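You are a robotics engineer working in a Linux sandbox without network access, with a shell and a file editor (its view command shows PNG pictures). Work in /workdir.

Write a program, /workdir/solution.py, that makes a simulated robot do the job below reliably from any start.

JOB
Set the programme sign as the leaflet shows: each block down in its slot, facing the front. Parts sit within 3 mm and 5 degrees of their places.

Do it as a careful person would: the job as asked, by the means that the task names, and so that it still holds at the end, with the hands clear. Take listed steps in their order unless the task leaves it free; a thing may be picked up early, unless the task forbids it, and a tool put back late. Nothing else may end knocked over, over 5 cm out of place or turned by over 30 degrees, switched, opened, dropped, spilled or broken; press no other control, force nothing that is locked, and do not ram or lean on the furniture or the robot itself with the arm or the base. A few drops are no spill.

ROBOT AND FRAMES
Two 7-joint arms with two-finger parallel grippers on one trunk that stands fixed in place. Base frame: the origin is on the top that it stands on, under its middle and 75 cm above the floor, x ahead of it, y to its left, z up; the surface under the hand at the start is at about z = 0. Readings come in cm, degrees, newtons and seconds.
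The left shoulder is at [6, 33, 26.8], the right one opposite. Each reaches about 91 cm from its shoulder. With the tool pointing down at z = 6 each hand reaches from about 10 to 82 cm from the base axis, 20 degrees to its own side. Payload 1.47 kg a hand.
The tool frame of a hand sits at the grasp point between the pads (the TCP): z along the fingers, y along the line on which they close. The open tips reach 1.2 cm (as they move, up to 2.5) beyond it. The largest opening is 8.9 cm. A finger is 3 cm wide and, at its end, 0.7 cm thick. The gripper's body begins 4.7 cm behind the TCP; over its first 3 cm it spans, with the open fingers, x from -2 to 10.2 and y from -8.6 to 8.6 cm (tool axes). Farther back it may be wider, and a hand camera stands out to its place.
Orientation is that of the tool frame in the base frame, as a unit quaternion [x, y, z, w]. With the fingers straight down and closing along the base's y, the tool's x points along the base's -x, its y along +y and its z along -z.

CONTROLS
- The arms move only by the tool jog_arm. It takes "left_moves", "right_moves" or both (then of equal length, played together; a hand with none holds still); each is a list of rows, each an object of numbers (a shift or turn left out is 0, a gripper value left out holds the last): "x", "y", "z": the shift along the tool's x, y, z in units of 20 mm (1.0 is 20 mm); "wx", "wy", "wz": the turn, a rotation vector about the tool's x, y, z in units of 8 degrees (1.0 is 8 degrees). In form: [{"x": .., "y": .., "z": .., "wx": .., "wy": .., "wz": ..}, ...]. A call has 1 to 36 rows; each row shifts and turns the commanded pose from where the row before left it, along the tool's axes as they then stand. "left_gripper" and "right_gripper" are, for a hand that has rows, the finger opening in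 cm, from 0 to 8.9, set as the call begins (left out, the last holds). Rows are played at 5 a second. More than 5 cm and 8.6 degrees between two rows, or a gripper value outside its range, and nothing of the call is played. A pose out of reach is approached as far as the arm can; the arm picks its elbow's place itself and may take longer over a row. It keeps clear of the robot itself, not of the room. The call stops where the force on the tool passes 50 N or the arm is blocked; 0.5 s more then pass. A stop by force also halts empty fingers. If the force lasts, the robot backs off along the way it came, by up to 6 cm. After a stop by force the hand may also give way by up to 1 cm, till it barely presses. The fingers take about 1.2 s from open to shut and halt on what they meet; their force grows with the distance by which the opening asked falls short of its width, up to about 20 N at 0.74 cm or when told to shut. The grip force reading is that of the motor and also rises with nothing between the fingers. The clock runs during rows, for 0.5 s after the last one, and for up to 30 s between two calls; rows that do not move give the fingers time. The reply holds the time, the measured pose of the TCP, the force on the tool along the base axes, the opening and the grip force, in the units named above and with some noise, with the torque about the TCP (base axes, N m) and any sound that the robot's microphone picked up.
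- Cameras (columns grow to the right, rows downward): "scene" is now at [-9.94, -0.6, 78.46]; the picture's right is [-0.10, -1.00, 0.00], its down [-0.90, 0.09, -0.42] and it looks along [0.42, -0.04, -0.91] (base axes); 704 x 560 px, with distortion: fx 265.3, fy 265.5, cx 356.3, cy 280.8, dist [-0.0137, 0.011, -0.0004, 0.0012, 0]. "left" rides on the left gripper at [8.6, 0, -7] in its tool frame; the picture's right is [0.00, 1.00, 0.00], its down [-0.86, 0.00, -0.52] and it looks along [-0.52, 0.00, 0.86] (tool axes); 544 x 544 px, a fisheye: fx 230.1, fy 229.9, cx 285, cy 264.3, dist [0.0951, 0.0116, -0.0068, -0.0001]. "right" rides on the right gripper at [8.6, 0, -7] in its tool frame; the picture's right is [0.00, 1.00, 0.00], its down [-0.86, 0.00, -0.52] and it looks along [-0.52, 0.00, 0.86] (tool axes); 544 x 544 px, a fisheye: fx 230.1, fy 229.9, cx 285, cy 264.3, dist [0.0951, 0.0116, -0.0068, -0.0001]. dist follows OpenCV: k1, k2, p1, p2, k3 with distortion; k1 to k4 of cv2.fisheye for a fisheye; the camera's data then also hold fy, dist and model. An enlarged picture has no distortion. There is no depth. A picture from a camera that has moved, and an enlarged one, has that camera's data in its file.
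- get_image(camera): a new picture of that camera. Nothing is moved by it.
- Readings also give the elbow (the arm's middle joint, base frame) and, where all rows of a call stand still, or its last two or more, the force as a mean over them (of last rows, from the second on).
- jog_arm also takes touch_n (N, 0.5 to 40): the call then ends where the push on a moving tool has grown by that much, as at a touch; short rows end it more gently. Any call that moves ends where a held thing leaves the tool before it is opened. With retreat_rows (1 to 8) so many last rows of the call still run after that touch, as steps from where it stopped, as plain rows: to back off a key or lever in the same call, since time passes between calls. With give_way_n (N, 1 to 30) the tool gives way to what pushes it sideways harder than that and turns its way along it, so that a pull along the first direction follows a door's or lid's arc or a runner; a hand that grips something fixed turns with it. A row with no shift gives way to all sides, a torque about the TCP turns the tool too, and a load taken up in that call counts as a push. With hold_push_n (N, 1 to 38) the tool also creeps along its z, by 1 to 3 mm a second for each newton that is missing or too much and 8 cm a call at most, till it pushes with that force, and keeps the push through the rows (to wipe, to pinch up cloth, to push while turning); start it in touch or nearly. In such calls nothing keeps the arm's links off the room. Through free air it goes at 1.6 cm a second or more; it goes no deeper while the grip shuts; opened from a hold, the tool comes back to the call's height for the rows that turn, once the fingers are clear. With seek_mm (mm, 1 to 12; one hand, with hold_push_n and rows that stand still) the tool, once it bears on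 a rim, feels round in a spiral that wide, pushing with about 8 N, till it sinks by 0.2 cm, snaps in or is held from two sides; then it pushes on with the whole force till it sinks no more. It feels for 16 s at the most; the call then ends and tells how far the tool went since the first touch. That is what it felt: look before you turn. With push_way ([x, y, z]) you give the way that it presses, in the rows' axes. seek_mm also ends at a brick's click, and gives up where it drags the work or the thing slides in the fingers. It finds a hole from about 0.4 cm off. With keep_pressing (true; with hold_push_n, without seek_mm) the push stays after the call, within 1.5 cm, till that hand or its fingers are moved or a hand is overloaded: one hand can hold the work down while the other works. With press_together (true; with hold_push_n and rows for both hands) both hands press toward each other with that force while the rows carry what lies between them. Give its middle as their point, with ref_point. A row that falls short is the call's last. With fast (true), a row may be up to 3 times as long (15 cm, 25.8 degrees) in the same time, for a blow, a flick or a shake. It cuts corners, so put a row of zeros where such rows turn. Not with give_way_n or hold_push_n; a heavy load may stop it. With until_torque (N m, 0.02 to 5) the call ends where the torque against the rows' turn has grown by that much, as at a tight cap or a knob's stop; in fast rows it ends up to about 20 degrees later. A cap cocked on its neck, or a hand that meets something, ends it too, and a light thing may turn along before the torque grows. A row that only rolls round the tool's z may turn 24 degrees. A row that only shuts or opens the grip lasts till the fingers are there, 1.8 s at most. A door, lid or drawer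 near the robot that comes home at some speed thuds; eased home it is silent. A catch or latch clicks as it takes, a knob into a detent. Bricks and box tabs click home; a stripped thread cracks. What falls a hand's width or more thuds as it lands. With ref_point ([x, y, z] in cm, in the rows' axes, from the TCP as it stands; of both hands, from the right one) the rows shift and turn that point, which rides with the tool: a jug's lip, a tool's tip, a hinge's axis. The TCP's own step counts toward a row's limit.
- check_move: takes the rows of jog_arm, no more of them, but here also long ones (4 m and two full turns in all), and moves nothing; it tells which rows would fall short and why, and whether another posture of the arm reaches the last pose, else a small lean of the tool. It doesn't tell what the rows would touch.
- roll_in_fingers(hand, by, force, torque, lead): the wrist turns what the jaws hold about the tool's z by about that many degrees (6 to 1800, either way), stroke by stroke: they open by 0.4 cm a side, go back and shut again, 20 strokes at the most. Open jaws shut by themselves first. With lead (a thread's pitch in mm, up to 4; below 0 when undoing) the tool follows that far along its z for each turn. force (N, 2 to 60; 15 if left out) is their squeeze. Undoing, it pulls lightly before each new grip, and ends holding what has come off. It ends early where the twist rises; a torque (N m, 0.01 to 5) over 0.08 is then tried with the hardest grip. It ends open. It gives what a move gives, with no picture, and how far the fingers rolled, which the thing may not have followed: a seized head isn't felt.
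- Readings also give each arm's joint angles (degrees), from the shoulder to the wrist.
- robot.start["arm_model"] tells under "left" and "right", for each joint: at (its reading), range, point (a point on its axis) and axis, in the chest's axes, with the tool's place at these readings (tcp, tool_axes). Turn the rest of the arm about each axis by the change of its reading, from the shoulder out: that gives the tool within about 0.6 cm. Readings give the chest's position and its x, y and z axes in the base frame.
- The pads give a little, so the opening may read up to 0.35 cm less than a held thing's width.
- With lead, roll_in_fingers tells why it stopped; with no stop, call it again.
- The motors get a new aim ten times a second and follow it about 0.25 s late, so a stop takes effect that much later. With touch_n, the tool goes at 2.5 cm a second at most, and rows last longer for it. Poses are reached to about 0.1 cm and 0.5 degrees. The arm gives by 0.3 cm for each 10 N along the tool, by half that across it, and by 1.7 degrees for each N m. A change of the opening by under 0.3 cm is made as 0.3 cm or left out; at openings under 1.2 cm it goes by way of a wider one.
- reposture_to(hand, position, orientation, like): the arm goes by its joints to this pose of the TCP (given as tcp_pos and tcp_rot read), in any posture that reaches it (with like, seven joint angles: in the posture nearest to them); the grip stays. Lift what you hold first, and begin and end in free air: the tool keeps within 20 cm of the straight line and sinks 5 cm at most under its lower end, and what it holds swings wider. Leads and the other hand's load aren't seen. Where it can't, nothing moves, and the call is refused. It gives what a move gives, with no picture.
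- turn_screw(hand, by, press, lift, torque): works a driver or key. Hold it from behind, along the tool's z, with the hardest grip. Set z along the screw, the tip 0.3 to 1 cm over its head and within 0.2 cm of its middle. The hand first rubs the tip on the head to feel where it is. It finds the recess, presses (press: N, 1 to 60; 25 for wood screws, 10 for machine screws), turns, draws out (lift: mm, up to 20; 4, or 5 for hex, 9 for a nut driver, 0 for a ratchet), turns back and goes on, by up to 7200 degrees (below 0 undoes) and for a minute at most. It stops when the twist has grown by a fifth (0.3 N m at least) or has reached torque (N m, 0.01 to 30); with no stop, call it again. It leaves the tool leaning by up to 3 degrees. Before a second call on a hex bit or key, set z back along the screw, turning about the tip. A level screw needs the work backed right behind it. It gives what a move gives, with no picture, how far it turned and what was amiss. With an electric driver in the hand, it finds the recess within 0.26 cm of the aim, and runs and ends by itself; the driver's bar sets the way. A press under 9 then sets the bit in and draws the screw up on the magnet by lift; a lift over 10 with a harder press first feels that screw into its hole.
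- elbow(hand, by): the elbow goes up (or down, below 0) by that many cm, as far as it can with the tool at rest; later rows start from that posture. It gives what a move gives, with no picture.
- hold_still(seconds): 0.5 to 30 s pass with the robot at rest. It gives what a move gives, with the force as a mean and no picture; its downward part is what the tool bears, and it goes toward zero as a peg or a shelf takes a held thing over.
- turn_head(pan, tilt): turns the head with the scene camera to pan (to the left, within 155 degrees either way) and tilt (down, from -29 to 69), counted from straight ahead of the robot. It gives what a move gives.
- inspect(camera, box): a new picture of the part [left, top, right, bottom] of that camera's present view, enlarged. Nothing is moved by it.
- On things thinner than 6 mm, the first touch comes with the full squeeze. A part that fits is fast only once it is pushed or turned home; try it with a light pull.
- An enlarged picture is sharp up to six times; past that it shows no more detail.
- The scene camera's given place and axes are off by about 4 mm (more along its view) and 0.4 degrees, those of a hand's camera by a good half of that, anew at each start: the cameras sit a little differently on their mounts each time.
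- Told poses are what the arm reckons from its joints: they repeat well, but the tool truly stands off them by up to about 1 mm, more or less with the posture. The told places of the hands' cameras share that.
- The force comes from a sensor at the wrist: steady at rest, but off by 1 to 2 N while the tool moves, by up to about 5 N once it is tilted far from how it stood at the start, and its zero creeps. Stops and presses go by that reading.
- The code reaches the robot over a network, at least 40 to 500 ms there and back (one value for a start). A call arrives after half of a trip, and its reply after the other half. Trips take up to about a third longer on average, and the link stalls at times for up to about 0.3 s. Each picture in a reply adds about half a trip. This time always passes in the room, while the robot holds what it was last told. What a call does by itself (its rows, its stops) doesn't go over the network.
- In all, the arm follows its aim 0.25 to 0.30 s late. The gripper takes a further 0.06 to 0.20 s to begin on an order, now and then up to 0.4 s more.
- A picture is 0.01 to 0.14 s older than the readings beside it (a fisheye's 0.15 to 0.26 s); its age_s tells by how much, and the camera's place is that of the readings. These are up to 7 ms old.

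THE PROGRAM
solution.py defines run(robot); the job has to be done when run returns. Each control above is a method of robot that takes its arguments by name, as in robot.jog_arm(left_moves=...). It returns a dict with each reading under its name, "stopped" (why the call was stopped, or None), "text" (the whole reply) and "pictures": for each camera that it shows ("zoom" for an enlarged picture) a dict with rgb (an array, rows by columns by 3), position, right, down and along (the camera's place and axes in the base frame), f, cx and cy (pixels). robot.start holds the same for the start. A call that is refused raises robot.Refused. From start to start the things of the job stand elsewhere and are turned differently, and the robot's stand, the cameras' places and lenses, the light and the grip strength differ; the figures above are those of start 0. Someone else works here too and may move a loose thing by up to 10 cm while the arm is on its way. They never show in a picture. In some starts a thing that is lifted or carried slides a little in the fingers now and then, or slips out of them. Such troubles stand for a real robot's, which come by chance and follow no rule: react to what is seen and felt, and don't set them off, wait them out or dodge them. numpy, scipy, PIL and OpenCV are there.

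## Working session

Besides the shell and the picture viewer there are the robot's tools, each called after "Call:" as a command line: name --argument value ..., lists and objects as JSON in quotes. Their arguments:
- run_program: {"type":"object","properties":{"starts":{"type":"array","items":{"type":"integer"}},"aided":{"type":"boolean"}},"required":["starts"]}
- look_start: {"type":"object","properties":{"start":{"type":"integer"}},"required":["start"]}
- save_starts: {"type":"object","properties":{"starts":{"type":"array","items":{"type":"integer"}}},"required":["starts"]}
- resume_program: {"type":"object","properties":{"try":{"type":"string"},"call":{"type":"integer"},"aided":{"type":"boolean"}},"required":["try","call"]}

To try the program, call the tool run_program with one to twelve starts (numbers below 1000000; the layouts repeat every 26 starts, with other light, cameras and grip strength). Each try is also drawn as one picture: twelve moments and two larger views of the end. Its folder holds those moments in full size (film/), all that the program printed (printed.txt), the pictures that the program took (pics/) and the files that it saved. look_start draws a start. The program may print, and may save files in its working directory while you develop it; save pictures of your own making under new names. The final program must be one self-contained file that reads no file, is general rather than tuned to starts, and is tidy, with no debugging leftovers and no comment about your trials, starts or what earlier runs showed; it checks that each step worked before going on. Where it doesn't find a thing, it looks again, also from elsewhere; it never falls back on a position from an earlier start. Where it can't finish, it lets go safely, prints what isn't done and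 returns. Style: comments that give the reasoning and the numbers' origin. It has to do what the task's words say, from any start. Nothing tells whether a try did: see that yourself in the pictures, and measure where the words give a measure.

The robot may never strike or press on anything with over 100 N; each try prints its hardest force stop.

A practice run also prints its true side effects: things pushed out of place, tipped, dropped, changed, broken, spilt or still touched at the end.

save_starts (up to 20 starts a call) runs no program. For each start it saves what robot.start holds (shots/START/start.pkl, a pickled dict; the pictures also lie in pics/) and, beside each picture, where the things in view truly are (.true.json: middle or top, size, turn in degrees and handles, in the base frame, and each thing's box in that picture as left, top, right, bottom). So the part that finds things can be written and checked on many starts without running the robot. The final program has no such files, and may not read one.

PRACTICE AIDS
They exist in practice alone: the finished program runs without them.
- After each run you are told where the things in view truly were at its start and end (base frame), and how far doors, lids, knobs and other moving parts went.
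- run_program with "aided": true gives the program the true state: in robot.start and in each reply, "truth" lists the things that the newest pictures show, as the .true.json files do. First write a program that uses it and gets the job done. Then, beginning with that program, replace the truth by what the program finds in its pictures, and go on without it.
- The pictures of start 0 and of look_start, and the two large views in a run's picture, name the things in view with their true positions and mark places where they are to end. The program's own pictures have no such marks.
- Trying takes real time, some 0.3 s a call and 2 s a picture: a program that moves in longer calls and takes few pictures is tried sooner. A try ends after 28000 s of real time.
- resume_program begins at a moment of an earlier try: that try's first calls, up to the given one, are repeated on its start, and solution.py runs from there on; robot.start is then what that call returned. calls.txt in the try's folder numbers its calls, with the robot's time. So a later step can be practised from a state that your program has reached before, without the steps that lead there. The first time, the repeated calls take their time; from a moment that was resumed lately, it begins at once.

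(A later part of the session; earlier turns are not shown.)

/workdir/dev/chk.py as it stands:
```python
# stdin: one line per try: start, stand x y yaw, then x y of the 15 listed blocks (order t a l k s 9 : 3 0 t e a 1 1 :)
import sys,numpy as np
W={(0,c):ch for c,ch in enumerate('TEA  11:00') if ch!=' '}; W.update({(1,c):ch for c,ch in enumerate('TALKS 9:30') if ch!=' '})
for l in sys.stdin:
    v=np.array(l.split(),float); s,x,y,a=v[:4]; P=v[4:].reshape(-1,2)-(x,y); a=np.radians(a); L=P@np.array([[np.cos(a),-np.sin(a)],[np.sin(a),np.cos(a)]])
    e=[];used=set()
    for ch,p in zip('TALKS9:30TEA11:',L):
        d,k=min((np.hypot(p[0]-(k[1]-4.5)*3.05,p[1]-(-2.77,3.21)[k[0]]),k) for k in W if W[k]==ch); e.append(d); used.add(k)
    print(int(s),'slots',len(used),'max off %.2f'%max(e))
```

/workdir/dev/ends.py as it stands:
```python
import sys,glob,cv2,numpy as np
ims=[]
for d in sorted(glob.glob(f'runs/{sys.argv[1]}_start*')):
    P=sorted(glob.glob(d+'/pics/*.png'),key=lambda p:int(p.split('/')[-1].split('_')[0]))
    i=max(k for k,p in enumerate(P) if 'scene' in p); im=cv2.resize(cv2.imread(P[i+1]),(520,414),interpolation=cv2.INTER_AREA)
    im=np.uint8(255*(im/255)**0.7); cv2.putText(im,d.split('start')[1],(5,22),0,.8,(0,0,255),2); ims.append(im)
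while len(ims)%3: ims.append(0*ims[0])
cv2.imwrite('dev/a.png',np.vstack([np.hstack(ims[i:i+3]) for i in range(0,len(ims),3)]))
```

View /workdir/dev/a.png

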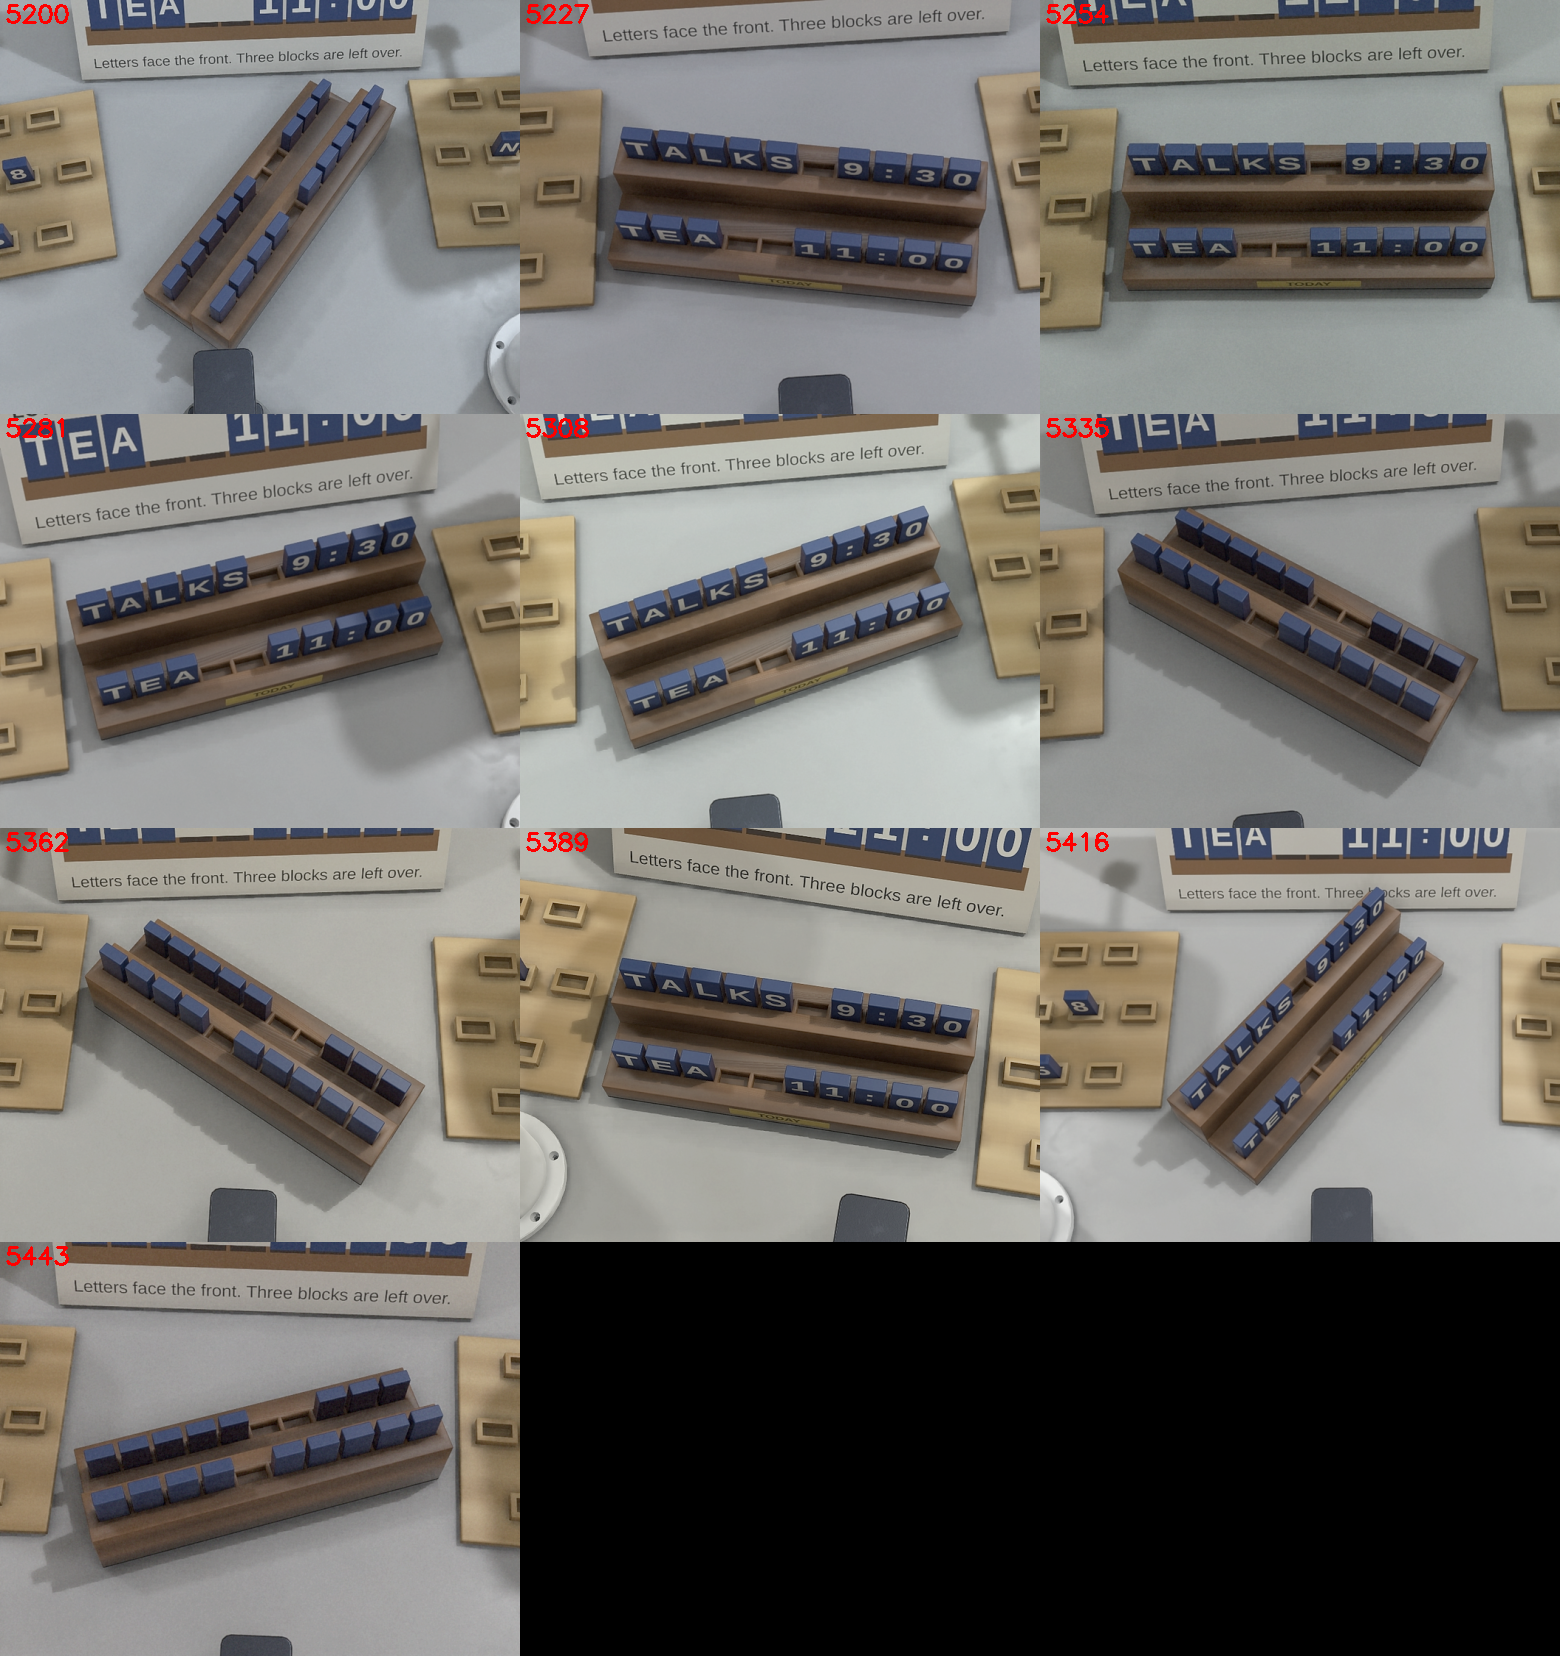

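Call:
run_program --starts '[5470,5497,5524,5551,5578,5605,5632,5659]' --aided false

```text
start 5470: the program ran to its end; ended at 649 s after 467 calls; force stops 0; side effects: none; picture: runs/040_start5470/film.png
truly, at the start (base frame, cm): stepped sign stand middle [24.7, -4.7, 3.4], turned -122.0 degrees; letter t block middle [22.0, 20.4, 3.2], turned -90.0 degrees; letter a block middle [20.3, -35.3, 3.2], turned -89.0 degrees; letter l block middle [29.5, 34.9, 3.2], turned -90.0 degrees; letter k block middle [22.0, 32.0, 3.2], turned -90.0 degrees; letter s block middle [37.0, 26.2, 3.2], turned -90.0 degrees; number nine block middle [28.0, -43.8, 3.2], turned -89.0 degrees; colon block middle [20.5, -41.1, 3.2], turned -89.0 degrees; number three block middle [27.7, -26.4, 3.2], turned -89.0 degrees; number zero block middle [35.3, -35.0, 3.2], turned -89.0 degrees; letter t block middle [37.0, 20.4, 3.2], turned -90.0 degrees; letter e block middle [29.5, 29.1, 3.2], turned -90.0 degrees; letter a block middle [20.2, -29.5, 3.2], turned -89.0 degrees; number one block middle [35.2, -29.2, 3.2], turned -89.0 degrees; number one block middle [35.5, -40.8, 3.2], turned -89.0 degrees; colon block middle [29.5, 17.5, 3.2], turned -90.0 degrees
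truly, at the end (base frame, cm): stepped sign stand middle [24.7, -4.7, 3.4], turned -122.0 degrees; letter t block middle [34.6, 5.3, 7.9], turned -122.0 degrees; letter a block middle [33.0, 2.7, 7.9], turned -121.0 degrees; letter l block middle [31.4, 0.1, 7.9], turned -121.0 degrees; letter k block middle [29.8, -2.5, 7.9], turned -121.0 degrees; letter s block middle [28.2, -5.1, 7.9], turned -121.0 degrees; number nine block middle [25.0, -10.3, 7.9], turned -122.0 degrees; colon block middle [23.4, -12.9, 7.9], turned -122.0 degrees; number three block middle [21.8, -15.5, 7.9], turned -122.0 degrees; number zero block middle [15.1, -14.9, 3.9], turned -122.0 degrees; letter t block middle [29.4, 8.4, 3.9], turned -122.0 degrees; letter e block middle [27.8, 5.8, 3.9], turned -121.0 degrees; letter a block middle [26.3, 3.3, 3.9], turned -121.0 degrees; number one block middle [21.5, -4.5, 3.9], turned -122.0 degrees; number one block middle [19.9, -7.1, 3.9], turned -121.0 degrees; colon block middle [18.3, -9.7, 3.9], turned -121.0 degrees
The sign is set.

start 5497: the program ran to its end; ended at 659 s after 481 calls; force stops 0; side effects: none; picture: runs/040_start5497/film.png
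truly, at the start (base frame, cm): stepped sign stand middle [28.4, 5.7, 3.4], turned -91.0 degrees; letter t block middle [22.0, 30.4, 3.2], turned -90.0 degrees; letter a block middle [20.5, -24.9, 3.2], turned -93.0 degrees; letter l block middle [29.5, 44.9, 3.2], turned -90.0 degrees; letter k block middle [22.0, 42.0, 3.2], turned -90.0 degrees; letter s block middle [37.0, 36.2, 3.2], turned -90.0 degrees; number nine block middle [27.5, -34.0, 3.2], turned -93.0 degrees; colon block middle [20.2, -30.7, 3.2], turned -93.0 degrees; number three block middle [28.4, -16.6, 3.2], turned -93.0 degrees; number zero block middle [35.4, -25.7, 3.2], turned -93.0 degrees; letter t block middle [37.0, 30.4, 3.2], turned -90.0 degrees; letter e block middle [29.5, 39.1, 3.2], turned -90.0 degrees; letter a block middle [20.8, -19.1, 3.2], turned -93.0 degrees; number one block middle [35.8, -19.9, 3.2], turned -93.0 degrees; number one block middle [35.1, -31.5, 3.2], turned -93.0 degrees; colon block middle [29.5, 27.5, 3.2], turned -90.0 degrees
truly, at the end (base frame, cm): stepped sign stand middle [28.4, 5.7, 3.4], turned -92.0 degrees; letter t block middle [26.0, 19.5, 3.9], turned -92.0 degrees; letter a block middle [31.9, 16.3, 7.9], turned -92.0 degrees; letter l block middle [31.8, 13.2, 7.9], turned -91.0 degrees; letter k block middle [31.7, 10.1, 7.9], turned -91.0 degrees; letter s block middle [31.7, 7.1, 7.9], turned -92.0 degrees; number nine block middle [31.5, 1.0, 7.9], turned -92.0 degrees; colon block middle [25.4, -1.8, 3.9], turned -92.0 degrees; number three block middle [31.3, -5.1, 7.9], turned -92.0 degrees; number zero block middle [25.4, -4.9, 3.9], turned -92.0 degrees; letter t block middle [32.0, 19.3, 7.9], turned -92.0 degrees;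 letter e block middle [25.9, 16.4, 3.9], turned -92.0 degrees; letter a block middle [25.8, 13.4, 3.9], turned -92.0 degrees; number one block middle [25.6, 4.2, 3.9], turned -92.0 degrees; number one block middle [25.5, 1.2, 3.9], turned -91.0 degrees; colon block middle [31.4, -2.0, 7.9], turned -92.0 degrees
The sign is set.

start 5524: the program ran to its end; ended at 925 s after 479 calls; force stops 0; side effects: none; picture: runs/040_start5524/film.png
truly, at the start (base frame, cm): stepped sign stand middle [30.7, -0.1, 3.4], turned 104.0 degrees; letter t block middle [22.0, 25.4, 3.2], turned -90.0 degrees; letter a block middle [22.0, -31.2, 3.2], turned -90.0 degrees; letter l block middle [29.5, 39.9, 3.2], turned -90.0 degrees; letter k block middle [22.0, 37.0, 3.2], turned -90.0 degrees; letter s block middle [37.0, 31.2, 3.2], turned -90.0 degrees; number nine block middle [29.5, -39.9, 3.2], turned -90.0 degrees; colon block middle [22.0, -37.0, 3.2], turned -90.0 degrees; number three block middle [29.5, -22.5, 3.2], turned -90.0 degrees; number zero block middle [37.0, -31.2, 3.2], turned -90.0 degrees; letter t block middle [37.0, 25.4, 3.2], turned -90.0 degrees; letter e block middle [29.5, 34.1, 3.2], turned -90.0 degrees; letter a block middle [22.0, -25.4, 3.2], turned -90.0 degrees; number one block middle [37.0, -25.4, 3.2], turned -90.0 degrees; number one block middle [37.0, -37.0, 3.2], turned -90.0 degrees; colon block middle [29.5, 22.5, 3.2], turned -90.0 degrees
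truly, at the end (base frame, cm): stepped sign stand middle [30.7, -0.1, 3.4], turned 104.0 degrees; letter t block middle [30.8, -14.2, 7.9], turned 103.0 degrees; letter a block middle [30.1, -11.3, 7.9], turned 104.0 degrees; letter l block middle [29.4, -8.3, 7.9], turned 104.0 degrees; letter k block middle [28.6, -5.3, 7.9], turned 103.0 degrees; letter s block middle [27.9, -2.4, 7.9], turned 104.0 degrees; number nine block middle [26.5, 3.5, 7.9], turned 103.0 degrees; colon block middle [25.8, 6.5, 7.9], turned 104.0 degrees; number three block middle [25.1, 9.5, 7.9], turned 104.0 degrees; number zero block middle [30.1, 13.8, 3.9], turned 104.0 degrees; letter t block middle [36.6, -12.8, 3.9], turned 104.0 degrees; letter e block middle [35.9, -9.9, 3.9], turned 104.0 degrees; letter a block middle [35.2, -6.9, 3.9], turned 104.0 degrees; number one block middle [33.0, 2.0, 3.9], turned 103.0 degrees; number one block middle [32.3, 5.0, 3.9], turned 103.0 degrees; colon block middle [31.6, 7.9, 3.9], turned 104.0 degrees
The sign is set.

start 5551: the program ran to its end; ended at 853 s after 542 calls; force stops 0; side effects: none; picture: runs/040_start5551/film.png
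truly, at the start (base frame, cm): stepped sign stand middle [20.9, -5.4, 3.4], turned -91.0 degrees; letter t block middle [17.8, 19.2, 3.2], turned -88.0 degrees; letter a block middle [17.0, -36.2, 3.2], turned -90.0 degrees; letter l block middle [24.8, 33.9, 3.2], turned -88.0 degrees; letter k block middle [17.4, 30.8, 3.2], turned -88.0 degrees; letter s block middle [32.6, 25.5, 3.2], turned -88.0 degrees; number nine block middle [24.5, -44.9, 3.2], turned -90.0 degrees; colon block middle [17.0, -42.0, 3.2], turned -90.0 degrees; number three block middle [24.5, -27.5, 3.2], turned -90.0 degrees; number zero block middle [32.0, -36.2, 3.2], turned -90.0 degrees; letter t block middle [32.7, 19.7, 3.2], turned -88.0 degrees; letter e block middle [25.0, 28.1, 3.2], turned -88.0 degrees; letter a block middle [17.0, -30.4, 3.2], turned -90.0 degrees; number one block middle [32.0, -30.4, 3.2], turned -90.0 degrees; number one block middle [32.0, -42.0, 3.2], turned -90.0 degrees; colon block middle [25.3, 16.6, 3.2], turned -88.0 degrees
truly, at the end (base frame, cm): stepped sign stand middle [20.8, -5.5, 3.4], turned -90.0 degrees; letter t block middle [18.1, 8.3, 3.9], turned -90.0 degrees; letter a block middle [24.1, 5.2, 7.9], turned -90.0 degrees; letter l block middle [24.0, 2.2, 7.9], turned -91.0 degrees; letter k block middle [24.1, -0.9, 7.9], turned -91.0 degrees; letter s block middle [24.0, -4.0, 7.9], turned -90.0 degrees; number nine block middle [24.0, -10.0, 7.9], turned -91.0 degrees; colon block middle [24.0, -13.1, 7.9], turned -90.0 degrees; number three block middle [23.9, -16.2, 7.9], turned -90.0 degrees; number zero block middle [17.9, -19.1, 3.9], turned -90.0 degrees; letter t block middle [24.1, 8.3, 7.9], turned -91.0 degrees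; letter e block middle [18.1, 5.2, 3.9], turned -90.0 degrees; letter a block middle [18.1, 2.2, 3.9], turned -90.0 degrees; number one block middle [18.0, -7.0, 3.9], turned -91.0 degrees; number one block middle [17.9, -10.0, 3.9], turned -91.0 degrees; colon block middle [17.9, -13.1, 3.9], turned -90.0 degrees
The sign is set.

start 5578: the program ran to its end; ended at 808 s after 565 calls; force stops 0; side effects: none; picture: runs/040_start5578/film.png
truly, at the start (base frame, cm): stepped sign stand middle [26.5, -1.0, 3.4], turned -128.0 degrees; letter t block middle [18.9, 25.0, 3.2], turned -90.0 degrees; letter a block middle [21.6, -31.0, 3.2], turned -90.0 degrees; letter l block middle [26.4, 39.5, 3.2], turned -90.0 degrees; letter k block middle [18.9, 36.6, 3.2], turned -90.0 degrees; letter s block middle [33.9, 30.8, 3.2], turned -90.0 degrees; number nine block middle [29.1, -39.7, 3.2], turned -90.0 degrees; colon block middle [21.6, -36.8, 3.2], turned -90.0 degrees; number three block middle [29.1, -22.3, 3.2], turned -90.0 degrees; number zero block middle [36.6, -31.0, 3.2], turned -90.0 degrees; letter t block middle [33.9, 25.0, 3.2], turned -90.0 degrees; letter e block middle [26.4, 33.7, 3.2], turned -90.0 degrees; letter a block middle [21.6, -25.2, 3.2], turned -90.0 degrees; number one block middle [36.6, -25.2, 3.2], turned -90.0 degrees; number one block middle [36.6, -36.8, 3.2], turned -90.0 degrees; colon block middle [26.4, 22.1, 3.2], turned -90.0 degrees
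truly, at the end (base frame, cm): stepped sign stand middle [26.5, -1.0, 3.4], turned -128.0 degrees; letter t block middle [37.5, 7.9, 7.9], turned -128.0 degrees; letter a block middle [35.6, 5.4, 7.9], turned -128.0 degrees; letter l block middle [33.7, 3.0, 7.9], turned -128.0 degrees; letter k block middle [31.8, 0.7, 7.9], turned -128.0 degrees; letter s block middle [29.9, -1.8, 7.9], turned -128.0 degrees; number nine block middle [26.2, -6.6, 7.9], turned -128.0 degrees; colon block middle [24.3, -9.0, 7.9], turned -128.0 degrees; number three block middle [22.5, -11.3, 7.9], turned -128.0 degrees; number zero block middle [15.9, -10.1, 3.9], turned -128.0 degrees; letter t block middle [32.7, 11.5, 3.9], turned -128.0 degrees; letter e block middle [30.8, 9.2, 3.9], turned -128.0 degrees; letter a block middle [29.0, 6.7, 3.9], turned -128.0 degrees; number one block middle [23.4, -0.4, 3.9], turned -127.0 degrees; number one block middle [21.4, -2.8, 3.9], turned -128.0 degrees; colon block middle [19.6, -5.3, 3.9], turned -128.0 degrees
Looking again: the block slipped out of the fingers
Looking again: the block slipped out of the fingers
Looking again: the block slipped out of the fingers
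The sign is set.

start 5605: the program ran to its end; ended at 741 s after 527 calls; force stops 0; side effects: none; picture: runs/040_start5605/film.png
truly, at the start (base frame, cm): stepped sign stand middle [24.5, -3.2, 3.4], turned -30.0 degrees; letter t block middle [23.3, 22.9, 3.2], turned -86.0 degrees; letter a block middle [22.0, -31.2, 3.2], turned -90.0 degrees; letter l block middle [29.7, 37.9, 3.2], turned -86.0 degrees; letter k block middle [22.4, 34.5, 3.2], turned -86.0 degrees; letter s block middle [37.8, 29.8, 3.2], turned -86.0 degrees; number nine block middle [29.5, -39.9, 3.2], turned -90.0 degrees; colon block middle [22.0, -37.0, 3.2], turned -90.0 degrees; number three block middle [29.5, -22.5, 3.2], turned -90.0 degrees; number zero block middle [37.0, -31.2, 3.2], turned -90.0 degrees; letter t block middle [38.3, 24.0, 3.2], turned -86.0 degrees; letter e block middle [30.1, 32.1, 3.2], turned -86.0 degrees; letter a block middle [22.0, -25.4, 3.2], turned -90.0 degrees; number one block middle [37.0, -25.4, 3.2], turned -90.0 degrees; number one block middle [37.0, -37.0, 3.2], turned -90.0 degrees; colon block middle [31.0, 20.6, 3.2], turned -86.0 degrees
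truly, at the end (base frame, cm): stepped sign stand middle [24.5, -3.2, 3.4], turned -30.0 degrees; letter t block middle [11.1, 1.1, 3.9], turned -30.0 degrees; letter a block middle [16.8, 4.8, 7.9], turned -30.0 degrees; letter l block middle [19.4, 3.4, 7.9], turned -30.0 degrees; letter k block middle [22.1, 1.9, 7.9], turned -30.0 degrees; letter s block middle [24.7, 0.3, 7.9], turned -30.0 degrees; number nine block middle [30.0, -2.6, 7.9], turned -29.0 degrees; colon block middle [29.7, -9.4, 3.9], turned -29.0 degrees; number three block middle [35.4, -5.7, 7.9], turned -29.0 degrees; number zero block middle [32.4, -10.9, 3.9], turned -29.0 degrees; letter t block middle [14.2, 6.4, 7.9], turned -29.0 degrees; letter e block middle [13.8, -0.4, 3.9], turned -29.0 degrees; letter a block middle [16.5, -1.9, 3.9], turned -30.0 degrees; number one block middle [24.4, -6.4, 3.9], turned -29.0 degrees; number one block middle [27.1, -7.9, 3.9], turned -29.0 degrees; colon block middle [32.7, -4.2, 7.9], turned -30.0 degrees
Looking again: the block slipped out of the fingers
The sign is set.

start 5632: the program ran to its end; ended at 846 s after 496 calls; force stops 0; side effects: none; picture: runs/040_start5632/film.png
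truly, at the start (base frame, cm): stepped sign stand middle [23.8, -0.5, 3.4], turned 163.0 degrees; letter t block middle [22.7, 23.0, 3.2], turned -84.0 degrees; letter a block middle [21.7, -30.7, 3.2], turned -81.0 degrees; letter l block middle [28.8, 38.2, 3.2], turned -84.0 degrees; letter k block middle [21.6, 34.6, 3.2], turned -84.0 degrees; letter s block middle [37.1, 30.3, 3.2], turned -84.0 degrees; number nine block middle [30.5, -38.1, 3.2], turned -81.0 degrees; colon block middle [22.7, -36.4, 3.2], turned -81.0 degrees; number three block middle [27.8, -20.9, 3.2], turned -81.0 degrees; number zero block middle [36.6, -28.4, 3.2], turned -81.0 degrees; letter t block middle [37.7, 24.5, 3.2], turned -84.0 degrees; letter e block middle [29.3, 32.4, 3.2], turned -84.0 degrees; letter a block middle [20.8, -25.0, 3.2], turned -81.0 degrees; number one block middle [33.4, -21.3, 3.2], turned -95.0 degrees; number one block middle [37.5, -34.1, 3.2], turned -81.0 degrees; colon block middle [30.5, 20.9, 3.2], turned -84.0 degrees
truly, at the end (base frame, cm): stepped sign stand middle [23.8, -0.5, 3.4], turned 163.0 degrees; letter t block middle [36.0, -7.7, 7.9], turned 163.0 degrees; letter a block middle [33.0, -6.8, 7.9], turned 162.0 degrees; letter l block middle [30.1, -5.9, 7.9], turned 162.0 degrees; letter k block middle [27.2, -5.0, 7.9], turned 163.0 degrees; letter s block middle [24.3, -4.1, 7.9], turned 163.0 degrees; number nine block middle [18.5, -2.2, 7.9], turned 163.0 degrees; colon block middle [15.5, -1.3, 7.9], turned 163.0 degrees; number three block middle [12.6, -0.4, 7.9], turned 163.0 degrees; number zero block middle [9.7, 0.5, 7.9], turned 163.0 degrees; letter t block middle [37.7, -2.0, 3.9], turned 163.0 degrees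; letter e block middle [34.8, -1.1, 3.9], turned 163.0 degrees; letter a block middle [31.9, -0.2, 3.9], turned 162.0 degrees; number one block middle [23.2, 2.6, 3.9], turned 162.0 degrees; number one block middle [20.2, 3.5, 3.9], turned 163.0 degrees; colon block middle [17.4, 4.4, 3.9], turned 163.0 degrees
The sign is set.

start 5659: the program ran to its end; ended at 713 s after 472 calls; force stops 0; side effects: none; picture: runs/040_start5659/film.png
truly, at the start (base frame, cm): stepped sign stand middle [24.9, -3.5, 3.4], turned -145.0 degrees; letter t block middle [18.7, 25.3, 3.2], turned -90.0 degrees; letter a block middle [22.0, -31.2, 3.2], turned -90.0 degrees; letter l block middle [26.1, 39.9, 3.2], turned -90.0 degrees; letter k block middle [18.6, 36.9, 3.2], turned -90.0 degrees; letter s block middle [33.7, 31.2, 3.2], turned -90.0 degrees; number nine block middle [29.5, -39.9, 3.2], turned -90.0 degrees; colon block middle [22.0, -37.0, 3.2], turned -90.0 degrees; number three block middle [29.5, -22.5, 3.2], turned -90.0 degrees; number zero block middle [37.0, -31.2, 3.2], turned -90.0 degrees; letter t block middle [33.7, 25.4, 3.2], turned -90.0 degrees; letter e block middle [26.2, 34.1, 3.2], turned -90.0 degrees; letter a block middle [22.0, -25.4, 3.2], turned -90.0 degrees; number one block middle [37.0, -25.4, 3.2], turned -90.0 degrees; number one block middle [37.0, -37.0, 3.2], turned -90.0 degrees; colon block middle [26.3, 22.5, 3.2], turned -90.0 degrees
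truly, at the end (base frame, cm): stepped sign stand middle [24.9, -3.5, 3.4], turned -145.0 degrees; letter t block middle [38.0, 1.8, 7.9], turned -145.0 degrees; letter a block middle [35.4, 0.0, 7.9], turned -144.0 degrees; letter l block middle [33.0, -1.7, 7.9], turned -145.0 degrees; letter k block middle [30.4, -3.5, 7.9], turned -145.0 degrees; letter s block middle [28.0, -5.3, 7.9], turned -145.0 degrees; number nine block middle [23.0, -8.7, 7.9], turned -145.0 degrees; colon block middle [20.5, -10.6, 7.9], turned -145.0 degrees; number three block middle [18.0, -12.3, 7.9], turned -145.0 degrees; number zero block middle [12.1, -9.2, 3.9], turned -145.0 degrees; letter t block middle [34.5, 6.7, 3.9], turned -145.0 degrees; letter e block middle [32.0, 4.9, 3.9], turned -145.0 degrees; letter a block middle [29.5, 3.1, 3.9], turned -145.0 degrees; number one block middle [22.0, -2.1, 3.9], turned -146.0 degrees; number one block middle [19.5, -3.9, 3.9], turned -144.0 degrees; colon block middle [17.0, -5.7, 3.9], turned -144.0 degrees
The sign is set.
```

```bash
cd /workdir/dev; export OMP_NUM_THREADS=1; python3 chk.py <<'E'
5470 24.7 -4.7 -122 34.6 5.3 33.0 2.7 31.4 0.1 29.8 -2.5 28.2 -5.1 25.0 -10.3 23.4 -12.9 21.8 -15.5 15.1 -14.9 29.4 8.4 27.8 5.8 26.3 3.3 21.5 -4.5 19.9 -7.1 18.3 -9.7
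5497 28.4 5.7 -92 26.0 19.5 31.9 16.3 31.8 13.2 31.7 10.1 31.7 7.1 31.5 1.0 25.4 -1.8 31.3 -5.1 25.4 -4.9 32.0 19.3 25.9 16.4 25.8 13.4 25.6 4.2 25.5 1.2 31.4 -2.0
5524 30.7 -0.1 104 30.8 -14.2 30.1 -11.3 29.4 -8.3 28.6 -5.3 27.9 -2.4 26.5 3.5 25.8 6.5 25.1 9.5 30.1 13.8 36.6 -12.8 35.9 -9.9 35.2 -6.9 33.0 2.0 32.3 5.0 31.6 7.9
5551 20.8 -5.5 -90 18.1 8.3 24.1 5.2 24.0 2.2 24.1 -0.9 24.0 -4.0 24.0 -10.0 24.0 -13.1 23.9 -16.2 17.9 -19.1 24.1 8.3 18.1 5.2 18.1 2.2 18.0 -7.0 17.9 -10.0 17.9 -13.1
5578 26.5 -1.0 -128 37.5 7.9 35.6 5.4 33.7 3.0 31.8 0.7 29.9 -1.8 26.2 -6.6 24.3 -9.0 22.5 -11.3 15.9 -10.1 32.7 11.5 30.8 9.2 29.0 6.7 23.4 -0.4 21.4 -2.8 19.6 -5.3
5605 24.5 -3.2 -30 11.1 1.1 16.8 4.8 19.4 3.4 22.1 1.9 24.7 0.3 30.0 -2.6 29.7 -9.4 35.4 -5.7 32.4 -10.9 14.2 6.4 13.8 -0.4 16.5 -1.9 24.4 -6.4 27.1 -7.9 32.7 -4.2
5632 23.8 -0.5 163 36.0 -7.7 33.0 -6.8 30.1 -5.9 27.2 -5.0 24.3 -4.1 18.5 -2.2 15.5 -1.3 12.6 -0.4 9.7 0.5 37.7 -2.0 34.8 -1.1 31.9 -0.2 23.2 2.6 20.2 3.5 17.4 4.4
5659 24.9 -3.5 -145 38.0 1.8 35.4 0.0 33.0 -1.7 30.4 -3.5 28.0 -5.3 23.0 -8.7 20.5 -10.6 18.0 -12.3 12.1 -9.2 34.5 6.7 32.0 4.9 29.5 3.1 22.0 -2.1 19.5 -3.9 17.0 -5.7
E
cd ..; python3 dev/ends.py 040
```

```text
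5470 slots 15 max off 0.22
5497 slots 15 max off 0.14
5524 slots 15 max off 0.13
5551 slots 15 max off 0.18
5578 slots 15 max off 0.14
5605 slots 15 max off 0.21
5632 slots 15 max off 0.14
5659 slots 15 max off 0.12
```

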